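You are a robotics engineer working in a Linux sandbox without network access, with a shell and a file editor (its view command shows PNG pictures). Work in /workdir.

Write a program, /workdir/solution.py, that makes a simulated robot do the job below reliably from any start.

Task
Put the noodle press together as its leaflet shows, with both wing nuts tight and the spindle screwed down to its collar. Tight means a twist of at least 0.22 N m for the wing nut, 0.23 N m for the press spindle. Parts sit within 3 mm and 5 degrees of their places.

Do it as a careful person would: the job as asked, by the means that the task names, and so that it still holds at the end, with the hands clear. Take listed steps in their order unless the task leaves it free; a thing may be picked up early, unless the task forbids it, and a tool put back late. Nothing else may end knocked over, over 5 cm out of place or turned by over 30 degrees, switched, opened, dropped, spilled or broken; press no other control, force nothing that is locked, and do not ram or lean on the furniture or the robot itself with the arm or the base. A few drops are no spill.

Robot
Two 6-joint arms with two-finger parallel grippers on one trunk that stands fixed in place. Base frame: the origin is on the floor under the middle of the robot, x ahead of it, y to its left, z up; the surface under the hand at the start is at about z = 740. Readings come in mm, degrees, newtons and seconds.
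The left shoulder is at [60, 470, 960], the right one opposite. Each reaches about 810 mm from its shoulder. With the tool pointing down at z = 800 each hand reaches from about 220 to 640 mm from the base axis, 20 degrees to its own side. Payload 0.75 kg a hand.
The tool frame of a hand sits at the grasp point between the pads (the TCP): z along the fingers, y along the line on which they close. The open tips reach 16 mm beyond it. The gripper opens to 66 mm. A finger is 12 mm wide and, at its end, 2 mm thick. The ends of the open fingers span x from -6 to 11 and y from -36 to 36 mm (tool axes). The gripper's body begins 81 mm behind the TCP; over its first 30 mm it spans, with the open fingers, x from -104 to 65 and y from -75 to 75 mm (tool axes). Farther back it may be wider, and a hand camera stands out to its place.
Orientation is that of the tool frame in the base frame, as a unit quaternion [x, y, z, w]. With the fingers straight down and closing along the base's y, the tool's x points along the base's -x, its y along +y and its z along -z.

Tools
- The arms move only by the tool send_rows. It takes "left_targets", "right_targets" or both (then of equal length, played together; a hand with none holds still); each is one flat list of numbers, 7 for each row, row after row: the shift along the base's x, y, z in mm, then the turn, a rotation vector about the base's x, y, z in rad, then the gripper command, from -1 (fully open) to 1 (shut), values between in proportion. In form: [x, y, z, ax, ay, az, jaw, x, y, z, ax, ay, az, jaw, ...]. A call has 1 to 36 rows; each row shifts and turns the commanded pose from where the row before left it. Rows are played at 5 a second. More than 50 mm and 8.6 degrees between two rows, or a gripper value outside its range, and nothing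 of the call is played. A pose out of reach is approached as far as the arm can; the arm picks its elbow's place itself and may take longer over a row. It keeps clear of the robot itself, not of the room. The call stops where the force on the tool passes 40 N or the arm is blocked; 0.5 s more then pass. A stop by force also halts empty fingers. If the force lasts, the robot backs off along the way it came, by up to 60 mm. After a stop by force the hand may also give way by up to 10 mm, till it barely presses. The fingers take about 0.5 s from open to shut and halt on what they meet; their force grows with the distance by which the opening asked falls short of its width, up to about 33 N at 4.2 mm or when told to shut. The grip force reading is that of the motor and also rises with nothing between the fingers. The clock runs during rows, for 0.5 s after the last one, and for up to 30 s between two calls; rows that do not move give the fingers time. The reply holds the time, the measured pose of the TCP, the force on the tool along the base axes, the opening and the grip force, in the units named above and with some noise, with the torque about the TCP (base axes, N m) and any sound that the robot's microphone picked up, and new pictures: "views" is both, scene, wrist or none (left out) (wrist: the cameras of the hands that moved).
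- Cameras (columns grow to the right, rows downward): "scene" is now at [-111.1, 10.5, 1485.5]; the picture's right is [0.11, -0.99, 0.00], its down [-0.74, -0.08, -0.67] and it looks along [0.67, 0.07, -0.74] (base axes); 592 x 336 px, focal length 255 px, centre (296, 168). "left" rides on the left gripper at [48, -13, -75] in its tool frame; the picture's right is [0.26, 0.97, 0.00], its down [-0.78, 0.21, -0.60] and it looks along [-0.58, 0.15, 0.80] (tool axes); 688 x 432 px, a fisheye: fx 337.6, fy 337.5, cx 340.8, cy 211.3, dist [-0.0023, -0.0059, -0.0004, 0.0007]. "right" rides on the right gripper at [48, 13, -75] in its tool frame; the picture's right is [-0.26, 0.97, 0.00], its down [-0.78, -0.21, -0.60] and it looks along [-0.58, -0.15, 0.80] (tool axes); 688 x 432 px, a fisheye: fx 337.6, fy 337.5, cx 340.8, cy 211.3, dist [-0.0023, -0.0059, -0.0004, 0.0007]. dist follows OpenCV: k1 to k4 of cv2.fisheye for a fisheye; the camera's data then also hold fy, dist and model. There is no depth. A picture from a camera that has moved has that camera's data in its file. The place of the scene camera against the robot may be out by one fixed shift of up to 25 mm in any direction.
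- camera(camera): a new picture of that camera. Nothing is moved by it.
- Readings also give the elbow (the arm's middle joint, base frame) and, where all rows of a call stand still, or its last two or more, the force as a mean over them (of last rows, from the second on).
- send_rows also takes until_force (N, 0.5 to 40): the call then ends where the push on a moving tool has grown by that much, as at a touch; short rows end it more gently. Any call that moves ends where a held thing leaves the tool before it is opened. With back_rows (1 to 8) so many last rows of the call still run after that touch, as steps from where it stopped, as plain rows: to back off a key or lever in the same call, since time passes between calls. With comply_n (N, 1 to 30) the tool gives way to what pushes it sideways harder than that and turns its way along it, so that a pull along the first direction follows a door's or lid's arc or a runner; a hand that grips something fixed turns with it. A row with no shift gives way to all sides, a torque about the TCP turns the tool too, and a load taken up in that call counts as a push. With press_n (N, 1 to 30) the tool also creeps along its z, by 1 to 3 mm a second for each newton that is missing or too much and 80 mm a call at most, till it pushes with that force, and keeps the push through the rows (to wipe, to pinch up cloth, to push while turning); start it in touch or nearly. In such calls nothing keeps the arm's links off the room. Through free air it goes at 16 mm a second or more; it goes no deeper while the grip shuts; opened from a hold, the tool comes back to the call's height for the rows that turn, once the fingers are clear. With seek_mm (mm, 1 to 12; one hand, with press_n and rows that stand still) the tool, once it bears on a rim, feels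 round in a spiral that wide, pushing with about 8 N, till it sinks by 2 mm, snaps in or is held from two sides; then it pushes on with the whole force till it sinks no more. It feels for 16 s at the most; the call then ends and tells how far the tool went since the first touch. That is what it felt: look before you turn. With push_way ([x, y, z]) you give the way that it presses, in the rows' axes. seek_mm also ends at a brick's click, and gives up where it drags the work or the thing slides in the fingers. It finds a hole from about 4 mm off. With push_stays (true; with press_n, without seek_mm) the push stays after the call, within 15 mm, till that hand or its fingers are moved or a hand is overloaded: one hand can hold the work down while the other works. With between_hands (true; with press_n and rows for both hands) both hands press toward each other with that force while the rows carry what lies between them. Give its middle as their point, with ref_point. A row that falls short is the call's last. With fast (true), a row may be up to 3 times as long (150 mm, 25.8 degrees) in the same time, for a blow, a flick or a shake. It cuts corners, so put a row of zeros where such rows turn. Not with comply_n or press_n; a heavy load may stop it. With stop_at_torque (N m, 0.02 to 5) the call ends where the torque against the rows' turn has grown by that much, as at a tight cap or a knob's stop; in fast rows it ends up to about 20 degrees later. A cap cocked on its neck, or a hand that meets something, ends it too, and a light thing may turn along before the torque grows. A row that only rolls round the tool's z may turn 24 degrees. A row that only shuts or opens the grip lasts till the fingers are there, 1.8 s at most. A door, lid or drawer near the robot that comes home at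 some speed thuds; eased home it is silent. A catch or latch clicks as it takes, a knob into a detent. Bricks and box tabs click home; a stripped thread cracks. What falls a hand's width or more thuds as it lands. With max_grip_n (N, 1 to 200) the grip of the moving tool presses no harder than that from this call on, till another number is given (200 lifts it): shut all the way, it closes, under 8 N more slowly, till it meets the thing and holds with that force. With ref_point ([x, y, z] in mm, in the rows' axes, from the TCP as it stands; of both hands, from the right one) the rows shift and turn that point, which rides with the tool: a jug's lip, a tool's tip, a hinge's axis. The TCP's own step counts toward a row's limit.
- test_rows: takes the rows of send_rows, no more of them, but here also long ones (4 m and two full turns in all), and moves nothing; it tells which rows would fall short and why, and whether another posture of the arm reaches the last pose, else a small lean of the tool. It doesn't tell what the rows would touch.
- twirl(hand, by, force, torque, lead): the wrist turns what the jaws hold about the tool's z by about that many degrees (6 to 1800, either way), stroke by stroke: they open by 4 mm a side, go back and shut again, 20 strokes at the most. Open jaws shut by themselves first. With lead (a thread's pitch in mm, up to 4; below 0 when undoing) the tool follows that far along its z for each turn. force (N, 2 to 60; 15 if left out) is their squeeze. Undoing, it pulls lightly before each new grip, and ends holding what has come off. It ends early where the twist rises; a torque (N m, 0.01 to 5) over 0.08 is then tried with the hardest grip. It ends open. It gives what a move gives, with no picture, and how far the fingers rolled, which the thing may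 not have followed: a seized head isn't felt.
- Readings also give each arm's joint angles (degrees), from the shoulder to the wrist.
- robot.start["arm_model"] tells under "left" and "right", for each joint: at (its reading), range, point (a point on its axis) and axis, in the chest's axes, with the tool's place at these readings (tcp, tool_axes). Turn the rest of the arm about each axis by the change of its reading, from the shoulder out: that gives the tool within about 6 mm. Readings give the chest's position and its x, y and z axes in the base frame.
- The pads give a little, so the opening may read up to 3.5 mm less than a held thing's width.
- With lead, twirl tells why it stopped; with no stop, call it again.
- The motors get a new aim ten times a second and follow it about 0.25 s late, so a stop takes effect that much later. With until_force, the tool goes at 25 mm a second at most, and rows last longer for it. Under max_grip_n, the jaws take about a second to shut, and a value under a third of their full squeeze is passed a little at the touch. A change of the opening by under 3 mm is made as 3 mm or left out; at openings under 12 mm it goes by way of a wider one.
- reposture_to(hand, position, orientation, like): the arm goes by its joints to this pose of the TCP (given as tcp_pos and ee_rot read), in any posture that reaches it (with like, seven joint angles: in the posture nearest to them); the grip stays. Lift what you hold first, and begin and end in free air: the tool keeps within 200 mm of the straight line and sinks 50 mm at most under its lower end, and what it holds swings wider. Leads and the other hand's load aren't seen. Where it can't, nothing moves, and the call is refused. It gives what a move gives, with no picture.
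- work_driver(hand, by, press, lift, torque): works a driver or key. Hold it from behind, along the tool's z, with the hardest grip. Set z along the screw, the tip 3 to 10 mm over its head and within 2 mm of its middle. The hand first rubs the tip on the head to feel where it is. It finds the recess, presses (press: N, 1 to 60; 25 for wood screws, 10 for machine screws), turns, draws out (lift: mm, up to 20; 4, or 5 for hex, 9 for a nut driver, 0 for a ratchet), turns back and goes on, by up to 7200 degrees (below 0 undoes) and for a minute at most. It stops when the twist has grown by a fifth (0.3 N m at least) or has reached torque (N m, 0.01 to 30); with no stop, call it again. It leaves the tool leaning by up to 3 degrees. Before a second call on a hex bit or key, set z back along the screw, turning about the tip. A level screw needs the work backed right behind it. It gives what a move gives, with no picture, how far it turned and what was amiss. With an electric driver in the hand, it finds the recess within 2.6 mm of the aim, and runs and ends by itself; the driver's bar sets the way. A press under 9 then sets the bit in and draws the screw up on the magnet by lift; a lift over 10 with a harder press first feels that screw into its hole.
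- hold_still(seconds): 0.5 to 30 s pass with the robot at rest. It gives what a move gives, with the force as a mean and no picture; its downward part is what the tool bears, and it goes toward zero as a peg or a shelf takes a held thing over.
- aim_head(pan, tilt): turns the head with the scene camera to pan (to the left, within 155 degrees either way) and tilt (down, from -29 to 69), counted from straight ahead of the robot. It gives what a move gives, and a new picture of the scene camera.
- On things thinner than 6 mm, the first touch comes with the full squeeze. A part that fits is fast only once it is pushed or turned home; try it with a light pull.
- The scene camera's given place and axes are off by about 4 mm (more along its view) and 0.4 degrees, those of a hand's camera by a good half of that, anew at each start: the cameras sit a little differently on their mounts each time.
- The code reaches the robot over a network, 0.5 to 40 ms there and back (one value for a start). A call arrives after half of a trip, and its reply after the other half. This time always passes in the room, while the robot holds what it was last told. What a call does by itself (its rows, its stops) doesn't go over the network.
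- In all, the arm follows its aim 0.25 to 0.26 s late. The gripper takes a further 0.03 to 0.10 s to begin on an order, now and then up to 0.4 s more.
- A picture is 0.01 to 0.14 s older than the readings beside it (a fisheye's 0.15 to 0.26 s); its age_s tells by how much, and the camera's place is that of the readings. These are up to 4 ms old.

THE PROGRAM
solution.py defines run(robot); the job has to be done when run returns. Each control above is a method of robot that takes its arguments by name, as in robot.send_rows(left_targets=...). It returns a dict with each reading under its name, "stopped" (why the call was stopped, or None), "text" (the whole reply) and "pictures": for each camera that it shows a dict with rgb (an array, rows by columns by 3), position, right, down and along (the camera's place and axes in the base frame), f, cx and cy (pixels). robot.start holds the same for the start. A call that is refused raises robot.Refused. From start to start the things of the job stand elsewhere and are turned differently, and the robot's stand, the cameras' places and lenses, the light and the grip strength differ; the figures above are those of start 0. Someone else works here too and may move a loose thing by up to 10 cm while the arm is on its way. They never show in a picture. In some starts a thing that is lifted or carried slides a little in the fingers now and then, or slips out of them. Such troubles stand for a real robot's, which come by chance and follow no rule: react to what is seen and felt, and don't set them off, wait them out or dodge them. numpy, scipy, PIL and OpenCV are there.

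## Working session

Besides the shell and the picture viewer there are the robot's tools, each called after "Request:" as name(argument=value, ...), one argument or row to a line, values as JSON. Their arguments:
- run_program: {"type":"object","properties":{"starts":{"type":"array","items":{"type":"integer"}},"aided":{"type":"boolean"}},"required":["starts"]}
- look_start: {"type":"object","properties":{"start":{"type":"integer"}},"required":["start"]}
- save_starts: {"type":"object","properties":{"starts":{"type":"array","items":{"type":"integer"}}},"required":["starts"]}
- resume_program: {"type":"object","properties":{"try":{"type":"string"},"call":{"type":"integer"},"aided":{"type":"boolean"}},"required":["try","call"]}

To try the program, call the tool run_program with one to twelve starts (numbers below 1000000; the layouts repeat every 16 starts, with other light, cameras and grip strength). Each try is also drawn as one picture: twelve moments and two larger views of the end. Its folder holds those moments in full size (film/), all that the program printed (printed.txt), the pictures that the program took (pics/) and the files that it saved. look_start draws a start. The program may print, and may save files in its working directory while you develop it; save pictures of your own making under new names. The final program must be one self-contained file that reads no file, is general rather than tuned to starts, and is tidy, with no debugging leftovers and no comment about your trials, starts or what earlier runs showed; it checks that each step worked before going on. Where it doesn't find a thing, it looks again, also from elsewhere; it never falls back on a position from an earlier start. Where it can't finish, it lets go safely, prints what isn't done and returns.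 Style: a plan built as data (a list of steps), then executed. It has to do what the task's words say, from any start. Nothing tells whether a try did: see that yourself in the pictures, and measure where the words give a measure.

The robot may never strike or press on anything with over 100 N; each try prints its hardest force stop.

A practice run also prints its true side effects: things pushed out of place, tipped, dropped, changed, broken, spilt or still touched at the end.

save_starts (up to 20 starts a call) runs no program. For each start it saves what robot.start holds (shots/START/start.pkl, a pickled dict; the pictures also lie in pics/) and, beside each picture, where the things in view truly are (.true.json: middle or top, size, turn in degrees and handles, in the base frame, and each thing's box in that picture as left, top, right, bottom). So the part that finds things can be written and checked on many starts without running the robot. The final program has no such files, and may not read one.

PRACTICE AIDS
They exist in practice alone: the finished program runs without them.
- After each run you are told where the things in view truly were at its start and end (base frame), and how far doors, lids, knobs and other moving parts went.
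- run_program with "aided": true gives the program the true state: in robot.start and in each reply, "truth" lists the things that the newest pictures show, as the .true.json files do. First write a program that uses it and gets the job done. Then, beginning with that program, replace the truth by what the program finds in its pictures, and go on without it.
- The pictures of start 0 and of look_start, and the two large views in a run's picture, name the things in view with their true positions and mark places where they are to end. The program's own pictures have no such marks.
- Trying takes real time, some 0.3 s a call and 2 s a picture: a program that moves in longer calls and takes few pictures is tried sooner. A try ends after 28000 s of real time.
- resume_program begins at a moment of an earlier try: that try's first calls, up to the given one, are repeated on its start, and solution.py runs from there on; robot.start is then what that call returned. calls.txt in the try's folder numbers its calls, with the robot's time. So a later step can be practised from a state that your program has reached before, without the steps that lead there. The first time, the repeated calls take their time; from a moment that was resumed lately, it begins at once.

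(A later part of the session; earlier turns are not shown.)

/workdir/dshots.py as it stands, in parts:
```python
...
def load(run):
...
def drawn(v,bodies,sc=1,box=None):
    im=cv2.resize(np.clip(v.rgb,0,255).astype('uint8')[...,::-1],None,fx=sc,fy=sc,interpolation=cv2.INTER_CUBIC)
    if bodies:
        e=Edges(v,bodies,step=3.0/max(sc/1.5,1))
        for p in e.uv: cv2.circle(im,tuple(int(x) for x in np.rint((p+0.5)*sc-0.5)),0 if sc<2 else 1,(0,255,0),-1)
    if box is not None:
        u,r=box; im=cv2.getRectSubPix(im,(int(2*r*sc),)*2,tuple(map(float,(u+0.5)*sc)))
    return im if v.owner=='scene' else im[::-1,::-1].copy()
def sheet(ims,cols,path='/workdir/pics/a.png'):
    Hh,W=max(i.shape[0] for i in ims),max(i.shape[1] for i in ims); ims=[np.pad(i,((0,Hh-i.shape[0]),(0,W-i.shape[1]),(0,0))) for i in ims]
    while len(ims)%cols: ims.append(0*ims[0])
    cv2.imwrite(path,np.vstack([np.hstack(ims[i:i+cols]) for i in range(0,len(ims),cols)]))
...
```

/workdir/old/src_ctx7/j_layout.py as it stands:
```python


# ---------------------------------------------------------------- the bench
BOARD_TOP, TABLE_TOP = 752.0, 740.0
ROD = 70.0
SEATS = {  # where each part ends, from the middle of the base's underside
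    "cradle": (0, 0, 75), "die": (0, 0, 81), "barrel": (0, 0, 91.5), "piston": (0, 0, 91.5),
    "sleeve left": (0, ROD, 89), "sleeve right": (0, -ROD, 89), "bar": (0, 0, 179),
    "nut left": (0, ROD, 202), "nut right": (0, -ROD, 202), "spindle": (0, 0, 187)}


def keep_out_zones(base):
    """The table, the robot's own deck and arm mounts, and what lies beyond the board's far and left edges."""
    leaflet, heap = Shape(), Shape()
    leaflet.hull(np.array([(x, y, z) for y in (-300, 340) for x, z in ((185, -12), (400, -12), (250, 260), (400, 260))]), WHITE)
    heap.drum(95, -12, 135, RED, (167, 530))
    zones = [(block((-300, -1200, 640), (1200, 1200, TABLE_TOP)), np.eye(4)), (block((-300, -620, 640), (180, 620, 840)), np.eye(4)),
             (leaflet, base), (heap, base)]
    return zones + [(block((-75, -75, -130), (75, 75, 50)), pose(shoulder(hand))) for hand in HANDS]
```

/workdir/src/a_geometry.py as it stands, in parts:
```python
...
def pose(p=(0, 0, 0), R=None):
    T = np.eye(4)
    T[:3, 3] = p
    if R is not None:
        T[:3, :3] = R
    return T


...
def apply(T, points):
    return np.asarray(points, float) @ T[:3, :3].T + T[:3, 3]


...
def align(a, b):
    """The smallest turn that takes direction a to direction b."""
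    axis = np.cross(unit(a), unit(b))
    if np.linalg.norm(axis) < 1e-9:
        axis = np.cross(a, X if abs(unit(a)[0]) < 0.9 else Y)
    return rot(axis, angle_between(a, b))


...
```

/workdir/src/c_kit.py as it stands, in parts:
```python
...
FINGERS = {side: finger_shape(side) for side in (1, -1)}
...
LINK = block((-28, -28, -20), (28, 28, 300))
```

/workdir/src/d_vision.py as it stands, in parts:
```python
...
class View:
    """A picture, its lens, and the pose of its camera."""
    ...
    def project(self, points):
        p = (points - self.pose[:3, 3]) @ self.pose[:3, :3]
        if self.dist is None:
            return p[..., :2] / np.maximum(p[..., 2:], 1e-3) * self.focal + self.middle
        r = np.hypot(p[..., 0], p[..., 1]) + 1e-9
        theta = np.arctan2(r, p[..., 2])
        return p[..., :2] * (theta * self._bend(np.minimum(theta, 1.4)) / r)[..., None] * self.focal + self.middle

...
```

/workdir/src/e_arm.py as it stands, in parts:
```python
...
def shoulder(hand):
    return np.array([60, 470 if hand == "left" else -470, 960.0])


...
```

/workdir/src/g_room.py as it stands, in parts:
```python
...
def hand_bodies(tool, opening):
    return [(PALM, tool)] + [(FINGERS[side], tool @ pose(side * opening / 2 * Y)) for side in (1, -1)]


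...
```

```bash
cd /workdir && cat src/j_layout.py src/k_move.py
```

```text
# ---------------------------------------------------------------- the bench
BOARD_TOP, TABLE_TOP = 752.0, 740.0
SEATS = {  # where each part ends, from the middle of the base's underside
    "cradle": (0, 0, 75), "die": (0, 0, 81), "barrel": (0, 0, 91.5), "piston": (0, 0, 91.5),
    "sleeve left": (0, ROD, 89), "sleeve right": (0, -ROD, 89), "bar": (0, 0, 179),
    "nut left": (0, ROD, 202), "nut right": (0, -ROD, 202), "spindle": (0, 0, 163)}
ON_STAND = {"sleeve left": (0, 58, 10), "sleeve right": (0, 8, 10), "spindle": (0, -50, 10)}
FLOORS = (  # what loose parts may lie on: a thing, the corners of a level patch in its frame, and that patch's height
    ("board", (-240, -500), (185, 540), TABLE_TOP), ("board", (-170, -370), (170, 370), BOARD_TOP),
    ("stand", (-35, -75), (35, 75), BOARD_TOP + 10), ("base", (-60, -105), (60, 105), BOARD_TOP + 18.4))
OVERLOOKS = (  # two sets of points on the board, over which the hands see all of the bench
    ((0, 400, 0), (0, 210, 0), (-90, 20, 0), (-20, -330, 0), (70, -110, 0)),
    ((70, 430, 0), (-110, 330, 0), (90, 110, 0), (-120, -170, 0), (50, -400, 0)))


def seat_of(rig, name):
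    return rig.where("base") @ pose(SEATS[name])


def floor_of(rig, near=None, reach=0):
    """A function that gives the height of what a part may lie on at some points, or nan where it isn't looked for."""
    patches = [(inv(rig.where(name)), *patch) for name, *patch in FLOORS if name in rig.belief.anchors]

    def floor(points):
        heights = np.full(len(points), np.nan)
        for frame, low, high, height in patches:
            local = apply(frame, points)[:, :2]
            heights[np.all((local > low) & (local < high), 1)] = height
        return heights if near is None else np.where(np.linalg.norm((points - near)[:, :2], axis=1) < reach, heights, np.nan)

    return floor


def keep_out_zones(board):
    """The table, the robot's own deck and arm mounts, and what lies beyond the board's far and left edges."""
    leaflet = Shape().hull(np.array([(x, y, z) for y in (-300, 340) for x, z in ((185, -12), (400, -12), (250, 260), (400, 260))]), WHITE)
    heap = Shape().drum(95, -12, 135, RED, (167, 530))
    zones = [(block((-300, -1200, 640), (1200, 1200, TABLE_TOP)), np.eye(4)), (block((-300, -620, 640), (180, 620, 840)), np.eye(4)),
             (leaflet, board), (heap, board)]
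    return zones + [(block((-75, -75, -130), (75, 75, 50)), pose(shoulder(hand))) for hand in HANDS]


# ---------------------------------------------------- taking and setting down
def resting_spread(mm, degrees):
    """How far off a part that rests on the bench may be."""
    return spread_of((mm, mm, 0.4), (0.4, 0.4, degrees))


def headroom(name, part, tool):
    """How far a tool has to rise for its fingertips to be over the part."""
    return apply(part, shape_of(name).corners)[:, 2].max() - apply(tool, PAD)[2] + 15


def rise_by(rig, hand, height):
    rig.arms[hand].relax()
    return rig.glide(hand, shifted(rig.tool(hand), height * Z), 10.0)


def take(rig, plan):
    """Grips a part as planned, and lifts it."""
    name, hand, arm, sink = plan.name, plan.hand, rig.arms[plan.hand], handling(plan.name).sink
    held = inv(rig.where(name)) @ plan.start @ plan.grasp["tool"]

    def target(rise):
        return shifted(rig.where(name) @ held, rise * Z)

    def refind():
        return rig.look(hand, "board", name).found[name]

    above, lift = headroom(name, rig.where(name), target(0)), lift_for(rig, name)
    arm.opening = plan.grasp["opening"]
    go(rig, hand, target(above + 30), [target(0)])
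    rig.belief.loosen(name, "pose", resting_spread(3, 4))
    seen = refind()
    rig.glide(hand, target(above + 2))
    if not (refind() or seen):
        raise Lost("the %s is not where it was" % name)
    rig.settle(hand, target(above - 3), 1.5, 4)
    rig.glide(hand, target(1 + sink / 3), 6.0, touching=True)
    if np.linalg.norm(difference(rig.tool(hand), target(1 + sink / 3))[:3] * [1, 1, 0.5]) > 2:
        rig.glide(hand, target(8), 6.0)
        rig.settle(hand, target(1 + sink / 3), 1.0, 2)
    if sink:
        rig.glide(hand, target(-sink), 3.0, touching=True)
    rig.fingers(hand, 0, pushing=bool(sink))
    if not -5 < arm.width - plan.grasp["width"] < 5 or arm.width < 1:
        rig.fingers(hand, plan.grasp["opening"])
        rise_by(rig, hand, above + 20)
        raise Lost("the fingers missed the " + name)
    grip = inv(rig.tool(hand)) @ rig.where(name) @ held @ inv(plan.grasp["tool"])
    off = untwist(pose(-PAD) @ grip @ plan.grasp["tool"] @ pose(PAD)) * [1, 0, 1, 0, 1, 0]
    arm.held, arm.held_width = name, arm.width
    rig.belief.put(name, hand, pose(PAD) @ twist(off) @ pose(-PAD) @ inv(plan.grasp["tool"]),
                   spread_of((1.5, 0.4, 1.5), (4, 4, 4) if sink else (2, 4, 2)), PAD)
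    rise_by(rig, hand, lift + 5)


def check_grip(rig, hand, *names):
    """Looks at the part in a hand, which may have slid in the fingers."""
    name = rig.arms[hand].held
    rig.belief.loosen(name, "pose", spread_of((1, 0.1, 1), (0.5, 2, 0.5)))
    view = rig.look(hand, name, *names)
    if not view.found[name]:
        rig.belief.loosen(name, "pose", spread_of((6, 1, 6), (4, 14, 4)))
        if not rig.see(view, name):
            raise Setback("the %s has slid in the fingers" % name)


def grasp_of(rig, hand):
    """The grasp that a hand really has, as an array of one."""
    width = rig.arms[hand].width
    return np.array([(inv(rig.grip(hand)), 0, width, min(width + 14, FULL_OPENING), True)], GRASP)


def let_go(rig, plan, carrier, T, spread):
    """Opens the fingers and lifts them off the part, which is then believed to be at T on the carrier."""
    hand, arm = plan.hand, rig.arms[plan.hand]
    above = headroom(plan.name, rig.where(plan.name), rig.tool(hand))
    arm.held = None
    rig.belief.put(plan.name, carrier, T, spread)
    rig.fingers(hand, min(plan.grasp["width"] + 12, plan.grasp["opening"]))
    rise_by(rig, hand, max(above, plan.retreat) + 10)


def set_down(rig, plan, checked=True):
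    """Puts the held part down at its stop-over."""
    name, hand = plan.name, plan.hand
    tool = plan.end @ plan.grasp["tool"]
    go(rig, hand, shifted(tool, 40 * Z), [tool], 30.0)
    if checked:
        check_grip(rig, hand, "board")
    level = plan.end @ inv(rig.grip(hand))
    if np.isfinite(strain(rig.belief.joints(hand, level))) and angle_between(level[:3, 2], tool[:3, 2]) < 15:
        tool = level
    tool = shifted(tool, (BOARD_TOP - apply(tool @ rig.grip(hand), shape_of(name).corners)[:, 2].min()) * Z)
    rig.glide(hand, shifted(tool, 10 * Z), 10.0, touching=True)
    rig.glide(hand, shifted(tool, -3 * Z), 3.0, touching=True)
    let_go(rig, plan, None, plan.end, resting_spread(4, 8))


def put_away(rig, hand):
    """Puts down what a hand holds, wherever that is easiest."""
    name, grasp, plans = rig.arms[hand].held, grasp_of(rig, hand), []
    for rests in stop_overs(rig, name):
        ends = (rests[:, None] @ handling(name).likes).reshape(-1, 4, 4)
        costs = ease(rig, hand, ends + pose(6 * Z) - np.eye(4), grasp, (40, 0), rig.keep_out + rig.bodies([name]))[-1, :, 0]
        plans.append(Carry(costs.min(), name, hand, None, grasp[0], ends[costs.argmin()]))
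    plans = [plan for plan in plans if np.isfinite(plan.cost)]
    if not plans:
        raise Setback("there is no place to put the %s down" % name)
    set_down(rig, min(plans, key=lambda plan: plan.cost), checked=False)


# -------------------------------------------------------------------- fitting
LEDGE = 194.0  # where the rods widen, under their threads
SUPPORTS = {"die": "cradle", "barrel": "die", "piston": "barrel", "spindle": "bar"}


def jolted(rig, mm=0.7):
    """The press stands loose, so a push may have shifted it."""
    rig.belief.loosen("base", "pose", spread_of((mm, mm, 0), (0, 0, 0.45 * mm)))


class Fitting:
    """Brings a held part to its seat, while the other hand looks on."""

    def __init__(self, rig, plan):
        self.rig, self.plan, self.name, self.hand = rig, plan, plan.name, plan.hand
        self.how = handling(plan.name)
        self.support = SUPPORTS.get(kind_of(plan.name), "base")
        self.seen = [self.name] + [self.support] * (self.support != "base")
        self.end = inv(rig.where("base")) @ plan.end
        self.onlooker = other(plan.hand)

    def seat(self, x=None):
        """The seat, centred on what bears the part."""
        base = self.rig.where("base", x)
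        off = apply(inv(base) @ self.rig.where(self.support, x), shape_of(self.support).centre) * [1, 1, 0]
        return base @ shifted(self.end, off)

    def target(self, rise):
        return shifted(self.seat(), rise * Z) @ inv(self.rig.grip(self.hand))

    def offset(self, x=None):
        return inv(self.seat(x)) @ self.rig.where(self.name, x)

    def rise(self):
        return self.offset()[2, 3]

    def doubt(self):
        """How unsure it is how the part lies over its seat: in mm, and in which direction."""
        covariance = self.rig.belief.doubt(self.offset)
        sizes, axes = np.linalg.eigh(covariance[:2, :2] + np.diag([covariance[5, 5] * self.how.span ** 2, 0]))
        return np.sqrt(sizes[1]), self.rig.where(self.name)[:3, :2] @ axes[:, 1]

    def hover(self):
        """Holds the part over its seat. If it has slid far in the fingers, the way in is planned anew."""
        rig, hand, plan = self.rig, self.hand, self.plan
        go(rig, hand, self.target(self.how.entry + 18), [self.target(plan.fall)], 30.0)
        check_grip(rig, hand, *self.seen[1:])
        slid = untwist(rig.grip(hand) @ plan.grasp["tool"])
        if np.linalg.norm(slid[:3]) > 9 or np.degrees(np.linalg.norm(slid[3:])) > 12:
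            plan.grasp = grasp_of(rig, hand)[0]
            falls, ends, costs = putting_costs(rig, hand, self.name, plan.grasp[None], rig.keep_out + rig.bodies([self.name]))
            if not np.isfinite(costs.min()):
                raise Setback("the %s can't be fitted as it is held now" % self.name)
            f, e, _ = np.unravel_index(costs.argmin(), costs.shape)
            plan.fall, self.end = falls[f], inv(rig.where("base")) @ ends[e]
            self.hover()

    def survey(self):
        """Has the other hand look at part and seat, each time across the direction that is least sure."""
        rig = self.rig
        way = rig.belief.joints(self.hand, np.array([self.target(rise) for rise in np.linspace(self.plan.fall, self.how.entry + 35, 5)]))
        avoid = [body for q in way for body in rig.arm_bodies(self.hand, q)]
        for count in range(3):
            size, direction = self.doubt()
            if count and size < 0.5:
                break
            point = self.seat()[:3, 3] + (self.how.entry + 6) * Z
            posture = vantage(rig, self.onlooker, point, self.how.elevations[0], 130 + self.how.span / 2, direction, self.seen, avoid=avoid)
            look_from(rig, self.onlooker, posture, *self.seen)

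    def line_up(self):
        for _ in range(3):
            self.rig.settle(self.hand, self.target(self.how.entry + 5), 0.8, 4)
            self.rig.look(self.onlooker, *self.seen)
            off = self.offset()
            if np.hypot(*off[:2, 3]) + abs(rotvec(off)[2]) * self.how.span < 1.1:
                break

    def watch(self):
        """Looks at the part after a push, which may have moved it in the fingers."""
        self.rig.belief.loosen(self.name, "pose", spread_of((0.7, 0.1, 0.7), (0.5, 2, 0.5)))
        jolted(self.rig, 0.4)
        self.rig.look(self.onlooker, *self.seen)

    def enter(self, feeling):
        """Tries to start the part into its seat, straight or by feeling round for it. True if it went in, at both ends."""
        rig, hand, how = self.rig, self.hand, self.how
        if feeling:
            rig.send(hand, rig.arms[hand].rows([rig.arms[hand].aim] * 2), press_n=2, seek_mm=4, push_way=[0, 0, -1])
        else:
            rig.glide(hand, self.target(how.entry - (7 if how.span else 10)), 3.0, touching=True)
        self.watch()
        return self.rise() + how.span * abs(self.offset()[2, 1]) < how.entry - (2 if how.span else 4)

    def lower(self):
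        """Slides the part down to where it is let go: in short steps, so that a catch isn't forced but stirred free."""
        rig, hand, fall, catches = self.rig, self.hand, self.plan.fall, 0
        ledge = LEDGE - self.end[2, 3] if self.support == "base" else -np.inf
        enough = fall + (6 if fall else 2.5)
        while self.rise() > enough and catches < 8:
            near_ledge = -8 < self.rise() - ledge < 10
            rise = max(self.rise() - (6 if near_ledge else 18), fall - 3, ledge - 4 if self.rise() > ledge + 2 else -np.inf)
            if not rig.glide(hand, self.target(rise), 5.0, touching=True):
                break
            if self.rise() > max(rise + (2.5 if near_ledge or rise < 0 else 6), enough):
                catches += 1
                if self.how.span or catches % 3 == 0:
                    self.watch()
                    rig.glide(hand, self.target(self.rise()), 3.0, touching=True)
                rig.stir(hand, 3, min(1 + catches, 4))

    def run(self):
        rig = self.rig
        for attempt in range(6):
            self.hover()
            self.survey()
            self.line_up()
            if self.enter(feeling=attempt % 3 == 2):
                break
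            rig.glide(self.hand, self.target(self.how.entry + 18), 8.0)
        else:
            raise Setback("the %s won't go in" % self.name)
        self.lower()
        jolted(rig)
        let_go(rig, self.plan, "base", inv(rig.where("base")) @ self.seat(), self.how.play)


def seen_in_seat(rig, name):
    """Looks along the way into a part's seat. Gives its pose from the seat; the belief has it there, or not at all."""
    how, shape, views = handling(name), shape_of(name), []
    point = apply(seat_of(rig, name), shape.centre) + (25 if name == "piston" else 0) * Z
    way_in = Shape().drum(25 + how.span, 0, how.entry + shape.corners[:, 2].max(), BLACK), seat_of(rig, name)
    turned = [np.eye(4)] if how.turns > 2 or how.span else spins(12)[:6]
    spread = spread_of((0.8, 0.8, 7), (2, 2, 0.5 if len(turned) == 1 else 10))
    for view in islice(views_of(rig, name, point, how.elevations[1], 130 + shape.radius, [way_in]), 2):
        views.append(view)
        seat, others = seat_of(rig, name), rig.bodies([name])
        best = max((fit_near(views, shape, shifted(seat @ spin, rise * Z), spread, others)
                    for rise in np.arange(0, how.entry + 10, 20) for spin in turned), key=merit)
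        offset = inv(seat) @ best.pose
        if best.share > 0.33 and merit(best) > 5 and is_down(offset):
            level = pose(offset[:3, 3] * [0, 0, len(turned) > 1], rot(Z, yaw_of(offset[:3, 0])))
            rig.belief.put(name, "base", pose(SEATS[name]) @ level, how.play)
            return offset
    if best.share > sure_share(name) and merit(best) > 10:
        rig.belief.put(name, None, best.pose, spread_of(1, 1))
        return offset
    rig.lose(name)
    return None


def is_down(offset):
    return offset is not None and offset[2, 3] < 4.5 and angle_between(offset[:3, 2], Z) < 6


def carry(rig, plan):
    take(rig, plan)
    if plan.fall is None:
        set_down(rig, plan)
    else:
        Fitting(rig, plan).run()


def fit(rig, name):
    """Brings a part to its seat, by way of stop-overs if need be, and sees that it sits there."""
    for _ in range(5):
        over_seat = np.linalg.norm((rig.middle(name) - seat_of(rig, name)[:3, 3])[:2]) < 30 and rig.middle(name)[2] > BOARD_TOP + 70
        if over_seat and is_down(seen_in_seat(rig, name)):
            return
        locate(rig, name)
        carry(rig, plan_carry(rig, name))
    raise Setback("the %s doesn't sit" % name)


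def fetch_early(rig):
    """Moves those parts to a free spot that the hands couldn't take well once the press has grown."""
    order = list(SEATS)
    for count, name in enumerate(order):
        if count and name not in ON_STAND:
            later = rig.keep_out + rig.bodies(order[:count + 1]) + [(shape_of(part), seat_of(rig, part)) for part in order[:count]]
            if easiest(rig, name, later) > easiest(rig, name, rig.keep_out + rig.bodies([name])) + STOP_OVER + 1:
                locate(rig, name)
                carry(rig, plan_carry(rig, name, later))


def easiest(rig, name, bodies):
    return min(costs.min() for costs in taking_costs(rig, name, bodies).values())
```

```bash
cd /workdir && awk '/=== STEP 6/,/=== END 6/' runs/034_start11/log.txt | cut -c1-210 | head -50; ls runs/034_start11 | head -30; grep -n "piston" runs/034_start11/log.txt | head -8 | cut -c1-200
```

```text
=== STEP 6 drop the piston into the barrel, seat up
 #151 look left | base 0.60/83 z0.3 | board 0.63/42 z2.0
 #154 look left | base 0.75/109 z0.8 | board 0.85/54 z0.5
    hunt piston 79/0.56[395 548 760] -27/0.19[418 518 765] 
    lay piston at[397 515 761] t90 err[0.2 0.5 0.6] y-176 t91 dz1.1 
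    examine piston True 
    plan_carry PLAN piston l 0.5 fall42 pt[ 0  0 52] w41 take 40/-87 put 50/-165 
 #156 look left | base 0.00/0 z0.0 NO | board 0.53/6 z0.2 NO | piston 0.71/107 z1.5 at[397 512 760] t90 err[ 0.2 -3.3  0.4] y-176 t91
 #158 look left | base 0.00/0 z0.0 NO | board 0.58/10 z0.1 NO | piston 0.43/105 z1.4 at[397 511 760] t90 err[ 0.2 -3.5  0.3] y-176 t91
    settle 1.8|5 1.0|0
    take width 39.9 grip off [0.2 0.  0.2] [ 0. -0.  0.] 
 #165 look left | base 0.49/50 z0.8 | piston 0.33/65 z3.7 at[458  92 960] t1 err[ 1.2  0.9 -2.1] y-57 t178 | barrel 0.44/57 z1.6 at[458  89 881] t0 err[-0.2  0.8  0.1] y108 t0
 #167 look right | base 0.60/192 z0.8 | piston 0.40/33 z1.8 at[458  92 962] t1 err[ 0.6  0.7 -0.1] y-57 t178 | barrel 0.40/37 z0.8 at[458  89 881] t0 err[-0.3  0.5 -0.2] y108 t0
 #169 look right | base 0.57/74 z0.7 | piston 0.42/57 z1.3 at[457  91 962] t1 err[0.5 0.3 0.3] y-57 t178 | barrel 0.47/94 z1.7 at[458  88 881] t0 err[-0.3  0.2 -0.4] y108 t0
    settle 2.9|10 1.4|1 0.6|-0
 #172 look right | base 0.55/69 z0.3 | piston 0.38/54 z1.3 at[458  88 953] t0 err[-0.2  0.7  0.6] y-57 t177 | barrel 0.49/67 z0.4 at[458  88 881] t0 err[-0.3  0.2 -0.4] y108 t0
    line_up [ 0.6 -0.  80.1] [ 0.1 -0.1 -0.1] doubt 0.62 
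 #174 look right | base 0.55/69 z0.6 | piston 0.53/58 z1.3 at[458  88 937] t2 err[ 0.1 -0.4 -0.7] y-57 t177 | barrel 0.57/78 z1.1 at[458  88 881] t0 err[-0.  -0.  -0.5] y108 t0
    enter True feel=False off [ 0.3  0.8 64.8] [ 1.7  0.  -0. ] 
      glide to 138 [  1.   -1.7 138.8] [  0.1  -0.  -74.9] F[ 1. -2.  2.]
    lower [ 0.2 -0.1 47.3] [0.1 0.  0.1] 
 #181 look left | base 0.70/139 z0.7 | board 0.65/28 z1.1
 #184 look left | base 0.57/168 z0.9 | board 0.73/43 z0.6
    seen_in_seat piston None lost 
 #186 look left | base 0.71/253 z1.0 | board 0.68/58 z1.0
 #188 look left | base 0.72/191 z0.3 | board 0.69/59 z0.7
 #190 look scene | base 0.71/72 z0.1 | board 0.71/72 z0.4
    hunt piston  (6s)
 #192 look left | base 0.66/124 z0.7 | board 0.74/91 z0.8
 #194 look left | base 0.68/205 z0.5 | board 0.81/84 z0.9
 #197 look left | base 0.68/203 z1.1 | board 0.74/46 z0.3
 #200 look right | base 0.66/143 z0.7 | board 0.86/80 z1.1
 #202 look right | base 0.57/162 z0.7 | board 0.75/54 z0.8
 #204 look scene | base 0.70/71 z0.1 | board 0.71/72 z0.3
    hunt piston 4/0.36[430  79 793] -25/0.20[ 327 -222  775] (16s)
 #206 look left | base 0.70/198 z1.2 | board 0.47/28 z1.1
 #208 look left | base 0.56/171 z0.5 | board 0.72/38 z0.2
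    hunt piston -3/0.20[448  43 769] -9/0.19[483  42 793] 
    examine piston False (3s)
 #210 look left | base 0.71/263 z0.6 | board 0.70/42 z1.2
 #213 look left | base 0.55/165 z1.9 | board 0.74/41 z1.0
    hunt piston 19/0.81[474  80 791] -10/0.20[435  71 792] 
    lay piston at[472  47 791] t90 err[ 12.9 -39.8 -81.3] y-58 t180 dz0.2 
    examine piston True (4s)
 [6 #213 there is no way to take the piston]
Setback at 'drop the piston into the barrel, seat up': there is no way to take the piston.
 #216 look left | base 0.76/203 z0.2 | board 0.73/59 z0.5
 #219 look left | base 0.73/185 z0.9 | board 0.71/44 z1.2
 #222 look left | base 0.57/168 z0.6 | board 0.72/35 z0.7
    hunt piston -1/0.28[473  85 790] -1/0.28[473  85 790] 
calls.txt
cp_01.pkl
cp_02.pkl
cp_03.pkl
cp_04.pkl
cp_05.pkl
cp_06.pkl
film
film.png
log.pkl
log.txt
ov005.jpg
ov008.jpg
ov011.jpg
ov013.jpg
ov016.jpg
ov019.jpg
ov021.jpg
ov023.jpg
ov025.jpg
ov028.jpg
ov030.jpg
ov033.jpg
ov037.jpg
ov039.jpg
ov041.jpg
ov043.jpg
ov050.jpg
ov052.jpg
ov054.jpg
26:    hunt piston 44/0.47[396 546 759] -52/0.07[388 191 772] (18s)
27:    lay piston at[398 514 761] t90 err[ 1.2 -1.4  0.7] y-176 t91 dz1.2 
48:    easiest piston 0.3 
49:    easiest piston 0.3 
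139:=== STEP 6 drop the piston into the barrel, seat up
142:    hunt piston 79/0.56[395 548 760] -27/0.19[418 518 765] 
143:    lay piston at[397 515 761] t90 err[0.2 0.5 0.6] y-176 t91 dz1.1 
144:    examine piston True 
```

```bash
cd /workdir && cat src/i_grasps.py
```

```text
# -------------------------------------------------------------------- grasps
PAD = np.array([3.5, 0, 8.0])  # the middle of a finger's end, in the tool frame
GRASP = np.dtype([("tool", float, (4, 4)), ("cost", float), ("width", float), ("opening", float), ("fits", bool)])
STOP_OVER = 2.5  # the cost of setting a part down on the way


def spins(count):
    return np.array([pose(R=rot(Z, 360 * k / count)) for k in range(count)])


def pinches(points, width, opening, leans, closing=X, approach=-Z, fits=True):
    """Grasps in a part's frame: the pads at one of the (x, y, z, cost) points, the tool leaning about the closing line."""
    leans = sorted({sign * lean for lean in leans for sign in (1, -1)})
    upright = np.c_[np.cross(closing, approach), closing, approach]
    return np.array([(pose(point[:3], rot(closing, lean) @ upright) @ pose(-PAD), point[3] + 0.3 * (lean / 60) ** 2, width, opening, fits)
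                     for point in points for lean in leans], GRASP)


def lying(radius, middle):
    return pose(radius * Z, rot(X, 90)) @ pose(-middle * Z)


class Handling:
    """How a kind of part is held and fitted.

    turns: how often it is alike in a full turn; length: given if its two ends are alike; rests: how it can lie, besides upright;
    sink: how much lower than the grasp the fingertips feel for what it lies on; entry: how far over its seat it begins to go in;
    falls: the least and the most that it may be let go over its seat; span: how far its holes are from its middle;
    elevations: from how high it is best seen going in, and once it is in; slack: its play in its seat.
    """

    def __init__(self, kind, grasps, turns, entry, elevations, slack, falls=(0, 0), span=0, length=0, rests=(), sink=0):
        grasps = np.concatenate(grasps)
        self.grasps = grasps[PALM_CLOUD.clearance(grasps["tool"], [(KIT[kind], np.eye(4))]) > 4]
        self.turns, self.entry, self.elevations, self.falls, self.span, self.sink = turns, entry, elevations, falls, span, sink
        self.play = spread_of((slack, slack, 0.5), (0.3, 0.3, 0.3))
        self.likes = spins(turns)
        if length:
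            self.likes = np.vstack([self.likes, self.likes @ about(length / 2 * Z, rot(X, 180))])
        self.rests = [np.eye(4), *rests]


def nut_grasps():
    """By the wings' tips, askew if it lies on one of them. Only to move it: by the hub's faces, or from the hub to a wing."""
    return ([pinches([(0, y, 16, 0.1 * abs(y) + abs(skew) / 40) for y in (-6, -2, 2, 6)], 39, 52, range(0, 151, 5 + abs(skew) // 5),
                     rot(Z, skew) @ X) for skew in (-20, -10, 0, 10, 20)]
            + [pinches([(0, 4, 6, 1.2)], 12, 42, range(0, 56, 5), closing, -Y, False) for closing in (Z, -Z)]
            + [pinches([(-5.5 * side, 3, 10.9, 1.6 + abs(angle - 37) / 20)], 36.3, 54, range(0, 61, 5),
                       flip * rot(Y, side * angle) @ X, -Y, False) for side in (1, -1) for flip in (1, -1) for angle in (27, 37, 47)])


HANDLING = {kind: Handling(kind, **how) for kind, how in {
    "cradle": dict(grasps=[pinches([(x, 0, z, 0.1 * (z - 10)) for x in (-27.6, 27.6) for z in (10.5, 12.5)], 6.7, 26, range(0, 51, 5))],
                   turns=2, entry=135, elevations=(10, 30), slack=0.3, falls=(0, 100), span=ROD),
    "die": dict(grasps=[pinches([(0, 0, 19, 0)], 58, 66, range(0, 71, 5)),
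                        pinches([(x, 0, 21, 0.8) for x in (-27, 27)], 4, 20, range(0, 56, 5), fits=False)],
                turns=24, entry=8, elevations=(22, 30), slack=0.4),
    "barrel": dict(grasps=[pinches([(0, 0, 63, 0), (0, 0, 50, 0.1)], 48.8, 66, range(0, 91, 10))],
                   turns=24, entry=15.5, elevations=(20, 30), slack=1.0, length=75, rests=[lying(24.4, 37.5)]),
    "piston": dict(grasps=[pinches([(0, 0, 52, 0)], 41, 58, range(0, 91, 10)),
                           pinches([(0, 0, z, 0.3) for z in (8, 29)], 41, 58, range(60, 181, 10), fits=False)],
                   turns=24, entry=75, elevations=(18, 58), slack=0.6, falls=(36, 42), rests=[lying(20.5, 29)]),
    "sleeve": dict(grasps=[pinches([(0, 0, 76, 0), (0, 0, 60, 0.2)], 21.4, 38, range(0, 91, 10))],
                   turns=24, entry=121, elevations=(10, 30), slack=0.6, falls=(0, 30), length=90, rests=[lying(10.7, 45)]),
    "bar": dict(grasps=[pinches([(0, y, 12, (y / 50) ** 2) for y in range(-45, 46, 15)], 32, 50, range(0, 56, 5))],
                turns=2, entry=31, elevations=(10, 25), slack=0.3, span=ROD),
    "nut": dict(grasps=nut_grasps(), turns=2, entry=8, elevations=(12, 20), slack=0.3, falls=(0, 2), rests=[lying(9, 11)], sink=7),
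    "spindle": dict(grasps=[pinches([(0, y, 73, abs(y) / 50) for y in (-15, 0, 15)], 16, 34, range(0, 56, 5))],
                    turns=2, entry=32, elevations=(25, 20), slack=0.3, falls=(0, 10)),
}.items()}


def handling(name):
    return HANDLING[kind_of(name)]


def ease(rig, hand, parts, grasps, rises, bodies, slack=np.inf):
    """What it costs to hold parts at these poses by these grasps, at each of some rises and those before it.

    The result is rises x parts x grasps. The fingers are open by the slack, or as for taking the part.
    """
    tools = (parts[:, None] @ grasps["tool"]).reshape(-1, 4, 4)
    opening = np.tile(np.minimum(grasps["opening"], grasps["width"] + slack), len(parts))
    cost, room = np.where(tools[:, 2, 2] < -0.1, 0.0, np.inf), np.full((2, len(tools)), ROOMY)
    first, costs = None, []
    for rise in rises:
        q = rig.belief.joints(hand, pose(rise * Z) @ tools)
        first = q if first is None else first
        cost = np.maximum(cost, strain(q) + np.where(np.abs(q - first).max(1) < 1.2, 0, np.inf))
        ok = np.flatnonzero(np.isfinite(cost) & (room.min(0) > 0))
        if len(ok):
            room[:, ok] = np.minimum(room[:, ok], hand_clearance(*rig.belief.links(hand, q[ok]), opening[ok], bodies))
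        costs.append(np.where(room.min(0) > 0, cost + 0.8 * np.exp(-np.maximum(room, 0) / [[2], [6]]).sum(0), np.inf))
    return np.reshape(costs, (len(rises), len(parts), len(grasps)))


class Carry:
    """A way to move a part: with this hand, taking it as if it stood at start, by this grasp, to end.

    fall is how far over its seat it is let go, or None if end is only a stop-over; retreat is how far the hand then rises.
    """

    def __init__(self, cost, name, hand, start, grasp, end, fall=None):
        self.cost, self.name, self.hand, self.start, self.grasp, self.end, self.fall = cost, name, hand, start, grasp, end, fall
        self.retreat = 30 if fall is None else max(handling(name).entry - fall, 25)


def lift_for(rig, name):
    """How far a part has to be lifted straight up to be free."""
    cloud, bodies = PART_CLOUDS[kind_of(name)], rig.bodies([name])
    rises = np.arange(25, 170, 5.0)
    room = cloud.clearance(np.array([shifted(rig.where(name), rise * Z) for rise in rises]), bodies)
    return rises[np.argmax(room > 10)]


def taking_costs(rig, name, bodies):
    """For each hand, what it costs to take a part, as if it lay in each of its like poses, by each grasp."""
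    how, rises = handling(name), np.linspace(max(lift_for(rig, name), 55), 0, 4)
    return {hand: ease(rig, hand, rig.where(name) @ how.likes, how.grasps, rises, bodies)[-1] + how.grasps["cost"] for hand in HANDS}


def putting_costs(rig, hand, name, grasps, bodies):
    """The heights at which a part may be let go, the ways round in which it fits, and the costs: falls x ends x grasps."""
    how = handling(name)
    ends = seat_of(rig, name) @ spins(2 if how.span else 24)
    falls = np.unique(np.linspace(*how.falls, 1 + int(np.ceil(np.ptp(how.falls) / 10))))[::-1]
    costs = ease(rig, hand, ends, grasps, np.r_[np.arange(how.entry + 20, falls[0] + 5, -25), falls], bodies, 10)[-len(falls):]
    return falls, ends, costs + (falls - falls[-1])[:, None, None] / 50 + np.where(grasps["fits"], 0, np.inf)


def plan_carry(rig, name, later=None):
    """The best way to bring a part to its seat or, failing that, to a spot from which it can be brought there.

    If its turn only comes later, when these bodies are about, then it is always brought to such a spot.
    """
    how, bodies = handling(name), rig.keep_out + rig.bodies([name])
    grasps, starts, taking = how.grasps, rig.where(name) @ how.likes, taking_costs(rig, name, bodies)
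    plans, onward_costs = [], {}
    for hand in HANDS:
        falls, ends, putting = putting_costs(rig, hand, name, grasps, later or bodies)
        onward_costs[hand] = putting.min((0, 1)) + grasps["cost"]
        cost = taking[hand].min(0) + putting + (np.inf if later else 0)
        f, e, k = np.unravel_index(cost.argmin(), cost.shape)
        plans.append(Carry(cost[f, e, k], name, hand, starts[taking[hand][:, k].argmin()], grasps[k], ends[e], falls[f]))
    takes = {hand: cheapest(taking[hand].min(0)) for hand in HANDS}
    puts = {hand: cheapest(onward_costs[hand], 100) for hand in HANDS}
    for rests in stop_overs(rig, name):
        if min(plan.cost for plan in plans) < STOP_OVER + 1.5 or not any(map(len, takes.values())):
            break

        def there(hand, chosen, around):
            alike = (rests[:, None] @ how.likes).reshape(-1, 4, 4)
            return ease(rig, hand, alike, grasps[chosen], (50, 0), around)[-1].reshape(len(rests), len(how.likes), -1)

        onward = np.min([(there(hand, puts[hand], later or bodies) + onward_costs[hand][puts[hand]]).min((1, 2), initial=np.inf)
                         for hand in HANDS], 0)
        for hand in filter(lambda hand: len(takes[hand]), HANDS):
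            cost = there(hand, takes[hand], bodies) + taking[hand].min(0)[takes[hand]] + onward[:, None, None] + STOP_OVER
            r, s, k = np.unravel_index(cost.argmin(), cost.shape)
            best = takes[hand][k]
            plans.append(Carry(cost[r, s, k], name, hand, starts[taking[hand][:, best].argmin()], grasps[best], rests[r] @ how.likes[s]))
    plan = min(plans, key=lambda plan: plan.cost)
    if not np.isfinite(plan.cost):
        raise Setback("there is no way to take the " + name)
    return plan


def cheapest(costs, most=24):
    order = np.argsort(costs)[:most]
    return order[np.isfinite(costs[order])]


def has_room(rig, name, poses):
    """Whether a part at these poses lies wholly on the board, clear of all else."""
    corners = (inv(rig.where("board")) @ poses)[:, :2] @ np.c_[shape_of(name).corners, np.ones(len(shape_of(name).corners))].T
    on_board = np.all(np.abs(corners).max(2) < KIT["board"].corners.max(0)[:2] - 6, 1)
    return on_board & (PART_CLOUDS[kind_of(name)].clearance(poses, rig.keep_out[1:] + rig.bodies([name, "board"])) > 8)


def stop_overs(rig, name, count=4):
    """Sets of poses in which a part can rest on the board, within easy reach of both hands and with room around it."""
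    how = handling(name)
    grid = apply(rig.where("board"), [(x, y, 0) for x in range(-135, 136, 15) for y in range(-340, 341, 20)])
    grid = grid[np.any([has_room(rig, name, np.array([pose(p) @ spin for p in grid])) for spin in spins(4)[:2]], 0)]
    bodies = rig.keep_out[1:] + rig.bodies([name, "board"])
    room = np.min([shape.distance(apply(inv(T), grid + lift * Z)) for shape, T in bodies for lift in (5, 15)], 0)
    far = np.max([np.linalg.norm(grid - shoulder(hand), axis=1) for hand in HANDS], 0)
    score = np.minimum(room, 70) - 0.3 * np.maximum(far - 580, 0)
    for _ in range(count if len(grid) else 0):
        spot = grid[score.argmax()]
        score = score - 1000 * (np.linalg.norm(grid - spot, axis=1) < 80)
        for rest in how.rests:
            poses = pose(spot) @ spins(1 if how.turns > 2 and rest is how.rests[0] else 24) @ rest
            if has_room(rig, name, poses).any():
                yield poses[has_room(rig, name, poses)]
```

```bash
cd /workdir && ls runs/034_start11/pics | sed -n '1,200p' | tr '\n' ' ' | cut -c1-900; cat mont.py; cat tclose.py | head -60; cat dshots.py
```

```text
000_left.json 000_left.png 000_right.json 000_right.png 000_scene.json 000_scene.png 004_scene.json 004_scene.png 006_left.json 006_left.png 010_right.json 010_right.png 015_left.json 015_left.png 017_left.json 017_left.png 022_left.json 022_left.png 027_right.json 027_right.png 029_right.json 029_right.png 032_scene.json 032_scene.png 035_right.json 035_right.png 039_right.json 039_right.png 042_right.json 042_right.png 046_right.json 046_right.png 052_left.json 052_left.png 054_left.json 054_left.png 057_left.json 057_left.png 059_left.json 059_left.png 068_left.json 068_left.png 070_right.json 070_right.png 073_right.json 073_right.png 075_right.json 075_right.png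 078_right.json 078_right.png 080_right.json 080_right.png 083_right.json 083_right.png 103_left.json 103_left.png 107_left.json 107_left.png 109_left.json 109_left.png 111_left.json 111_left.png 113_left.json 113_left.png 12
import sys,cv2,numpy as np
# mont.py out cols scale [r] files...
out,cols,sc=sys.argv[1],int(sys.argv[2]),float(sys.argv[3]); fs=sys.argv[4:]
rot=fs[0]=='r'
if rot: fs=fs[1:]
ims=[]
for f in fs:
    a=cv2.imread(f)
    if rot and 'scene' not in f: a=a[::-1,::-1].copy()
    a=cv2.resize(a,(int(688*sc),int(432*sc)),interpolation=cv2.INTER_AREA if sc<1 else cv2.INTER_CUBIC)
    cv2.putText(a,f.split('/')[-1][:-4],(3,14),0,0.5,(0,255,0),1)
    ims.append(a)
while len(ims)%cols: ims.append(0*ims[0])
cv2.imwrite(out,np.vstack([np.hstack(ims[i:i+cols]) for i in range(0,len(ims),cols)]))
import sys
exec(open('/workdir/dshots.py').read())
def filled(f):
    tot=n=0
    for v in f.views:
        sh,T=f.bodies[0][0],f.pose
        pts=apply(T,sh.centre+sh.radius*np.random.default_rng(0).uniform(-1,1,(1500,3))); uv=v.project(pts); uv=uv[v.inside(uv)]
        if not len(uv): continue
        rays=v.rays(uv); d,c=v.cast([(sh,T)],rays); ok=d<v.cast(list(f.others)+v.blockers,rays)[0]
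        px=np.rint(uv[ok]).astype(int); tot+=v.likeness()[px[:,1],px[:,0],c[ok]].sum(); n+=ok.sum()
    return tot/(n+1)
ims=[]
for st in sys.argv[1:]:
    V=load('028_start'+st); tt,nuts,B,floor0=truths(V); V=V[5:]
    for a,b in zip(V[::2],V[1::2]):
        name=a.tag; sh=shape_of(name)
        ray=lambda v:v.pose[:3,3]
        if kind_of(name)=='nut':
            cs=[np.array(n['centre']) for n in nuts]; k=min(range(len(cs)),key=lambda k:np.linalg.norm(cs[k]-ray(a))+np.linalg.norm(cs[k]-ray(b))); c=cs[k]; info='y%.0f t%.0f'%(nuts[k]['yaw'],nuts[k]['tilt'])
        else: c=apply(tt[name][1],sh.centre); info=''
        def floor(p): return np.where(np.linalg.norm(p[:,:2]-c[:2],axis=1)<70,floor0(p),np.nan)
        t=time.time(); R=hunt([a,b],name,floor,[(KIT['base'],B)],askew=1)
        print(st,name,info,'%.0fs'%(time.time()-t),' | '.join('%.0f %.2f f%.2f d%s tilt%.0f xup%.0f'%(merit(f),f.share,filled(f),(apply(f.pose,sh.centre)-c).round(),angle_between(f.pose[:3,2],Z),90-angle_between(f.pose[:3,0],Z)) for f in R[:1]+R[-1:]),flush=True)
        for v in (a,b): ims.append(cv2.resize(drawn(v,[(sh,R[0].pose)] if R else [],2,(v.project(c),3*sh.radius)),(230,230)))
sheet(ims,6,'/workdir/pics/c%s.png'%sys.argv[1])
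import pickle,glob,time
exec(''.join(open(f).read() for f in sorted(glob.glob('/workdir/src/*.py'))))
np.set_printoptions(precision=1,suppress=True,linewidth=200)
H=open('/workdir/exp/harness.py').read(); exec(H[H.index('NAMES='):H.index('DEV=')])
def load(run):
    out=[]
    for s in pickle.load(open('/workdir/runs/%s/shots.pkl'%run,'rb')):
        v=View(s['picture']); v.pose=s['pose']; v.owner=s['owner']; v.tag=s['tag']; v.truth=s['truth']; v.blockers=[]
        for h,((fore,tool),w) in s['arms'].items():
            upper=pose(shoulder(h),align(Z,fore[:3,3]-shoulder(h)))
            v.blockers+=[(sh,T,2.5) for sh,T in hand_bodies(tool,w)+[(LINK,fore),(LINK,upper)] if h!=v.owner or sh in FINGERS.values()]
        out.append(v)
    return out
def drawn(v,bodies,sc=1,box=None):
    im=cv2.resize(np.clip(v.rgb,0,255).astype('uint8')[...,::-1],None,fx=sc,fy=sc,interpolation=cv2.INTER_CUBIC)
    if bodies:
        e=Edges(v,bodies,step=3.0/max(sc/1.5,1))
        for p in e.uv: cv2.circle(im,tuple(int(x) for x in np.rint((p+0.5)*sc-0.5)),0 if sc<2 else 1,(0,255,0),-1)
    if box is not None:
        u,r=box; im=cv2.getRectSubPix(im,(int(2*r*sc),)*2,tuple(map(float,(u+0.5)*sc)))
    return im if v.owner=='scene' else im[::-1,::-1].copy()
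def sheet(ims,cols,path='/workdir/pics/a.png'):
    Hh,W=max(i.shape[0] for i in ims),max(i.shape[1] for i in ims); ims=[np.pad(i,((0,Hh-i.shape[0]),(0,W-i.shape[1]),(0,0))) for i in ims]
    while len(ims)%cols: ims.append(0*ims[0])
    cv2.imwrite(path,np.vstack([np.hstack(ims[i:i+cols]) for i in range(0,len(ims),cols)]))
def truths(V):
    tt={}; nuts=[]
    for v in V:
        tt.update({k:x for k,x in truth_things(v.truth).items() if not k.startswith('nut')})
        for t in v.truth:
            if t['name']=='wing nut':
                nuts=[n for n in nuts if np.linalg.norm(np.array(t['centre'])-n['centre'])>15]+[t]
    B=tt['base'][1]
    def floor(p):
        q=np.abs(apply(inv(B),p)); return np.where((q[:,0]<170)&(q[:,1]<370),752.,np.where((q[:,0]<230)&(q[:,1]<480),740.,np.nan))
    return tt,nuts,B,floor
import json
def run_views(run):
    """(call, view with the read pose, reply) for each picture of a run"""
    L=pickle.load(open('/workdir/runs/%s/log.pkl'%run,'rb')); files=[f for f in sorted(glob.glob('/workdir/runs/%s/pics/*.png'%run)) if '/000_' not in f]; metas=[json.load(open(f[:-3]+'json')) for f in files]; out=[]
    for n,nm,a,r in L:
        for h,p in r.get('pictures',{}).items():
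            k=min(range(len(files)),key=lambda k:np.abs(np.array(metas[k]['position'])-p['position']).sum())
            v=View(dict(p,rgb=cv2.imread(files[k])[...,::-1])); v.owner=h; v.truth=r.get('truth',[])
            v.blockers=[(sh,T,4) for sh,T in hand_bodies(pose(r[h+'_tcp_pos'],Rotation.from_quat(r[h+'_ee_rot']).as_matrix()),r[h+'_gripper_width'])[1:]] if h!='scene' else []
            out.append((n,v,r))
    return out
```

```bash
cd /workdir && cat >> dshots.py <<'EOF'
def shots(run,only=None):
    """views of a run in the belief's world (new format)"""
    files=[f for f in sorted(glob.glob('/workdir/runs/%s/pics/*.png'%run)) if '/000_' not in f]; metas=[json.load(open(f[:-3]+'json')) for f in files]; out={}
    for s in pickle.load(open('/workdir/runs/%s/shots.pkl'%run,'rb')):
        if only and s['n'] not in only: continue
        p=s['picture']; k=min(range(len(files)),key=lambda k:np.abs(np.array(metas[k]['position'])-p['position']).sum()+50*np.abs(np.array(metas[k]['along'])-p['along']).sum()+0.001*abs(int(files[k].split('/')[-1][:3] if files[k].split('/')[-1][3]=='_' else files[k].split('/')[-1][:4])-s['n']))
        v=View(dict(p,rgb=cv2.imread(files[k])[...,::-1])); v.pose=s['pose']; v.owner=s['owner']; v.truth=s['truth']; v.blockers=[]; v.things=s['things']; v.world=s['world']; v.file=files[k]; v.n=s['n']
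        for h,((fore,tool),w) in s['arms'].items():
            upper=pose(shoulder(h),align(Z,fore[:3,3]-shoulder(h)))
            v.blockers+=[(sh,T,2.5) for sh,T in hand_bodies(tool,w)+[(LINK,fore),(LINK,upper)] if h!=v.owner or sh in FINGERS.values()]
        out[s['n']]=v
    return out
def crop(v,p,r=60,size=240,bodies=()):
    im=drawn(v,bodies,2,(v.project(np.array(p,float)),r)); im=cv2.resize(im,(size,size),interpolation=cv2.INTER_CUBIC); cv2.putText(im,str(v.n),(3,14),0,0.5,(0,255,0),1); return im
EOF
cat > t1.py <<'EOF'
exec(open('/workdir/dshots.py').read())
V=shots('034_start11',[151,154,156,158,165,181,184,167])
ims=[crop(V[n],apply(V[n].things['piston'],29*Z),110 if n<166 else 70,300) for n in (151,154,156,158,165,167)]+[crop(V[n],apply(V[n].things['barrel'],65*Z),80,300) for n in (181,184)]
sheet(ims,4)
EOF
rm -f pics/a.png; python3 t1.py
```

```text
(no output)
```

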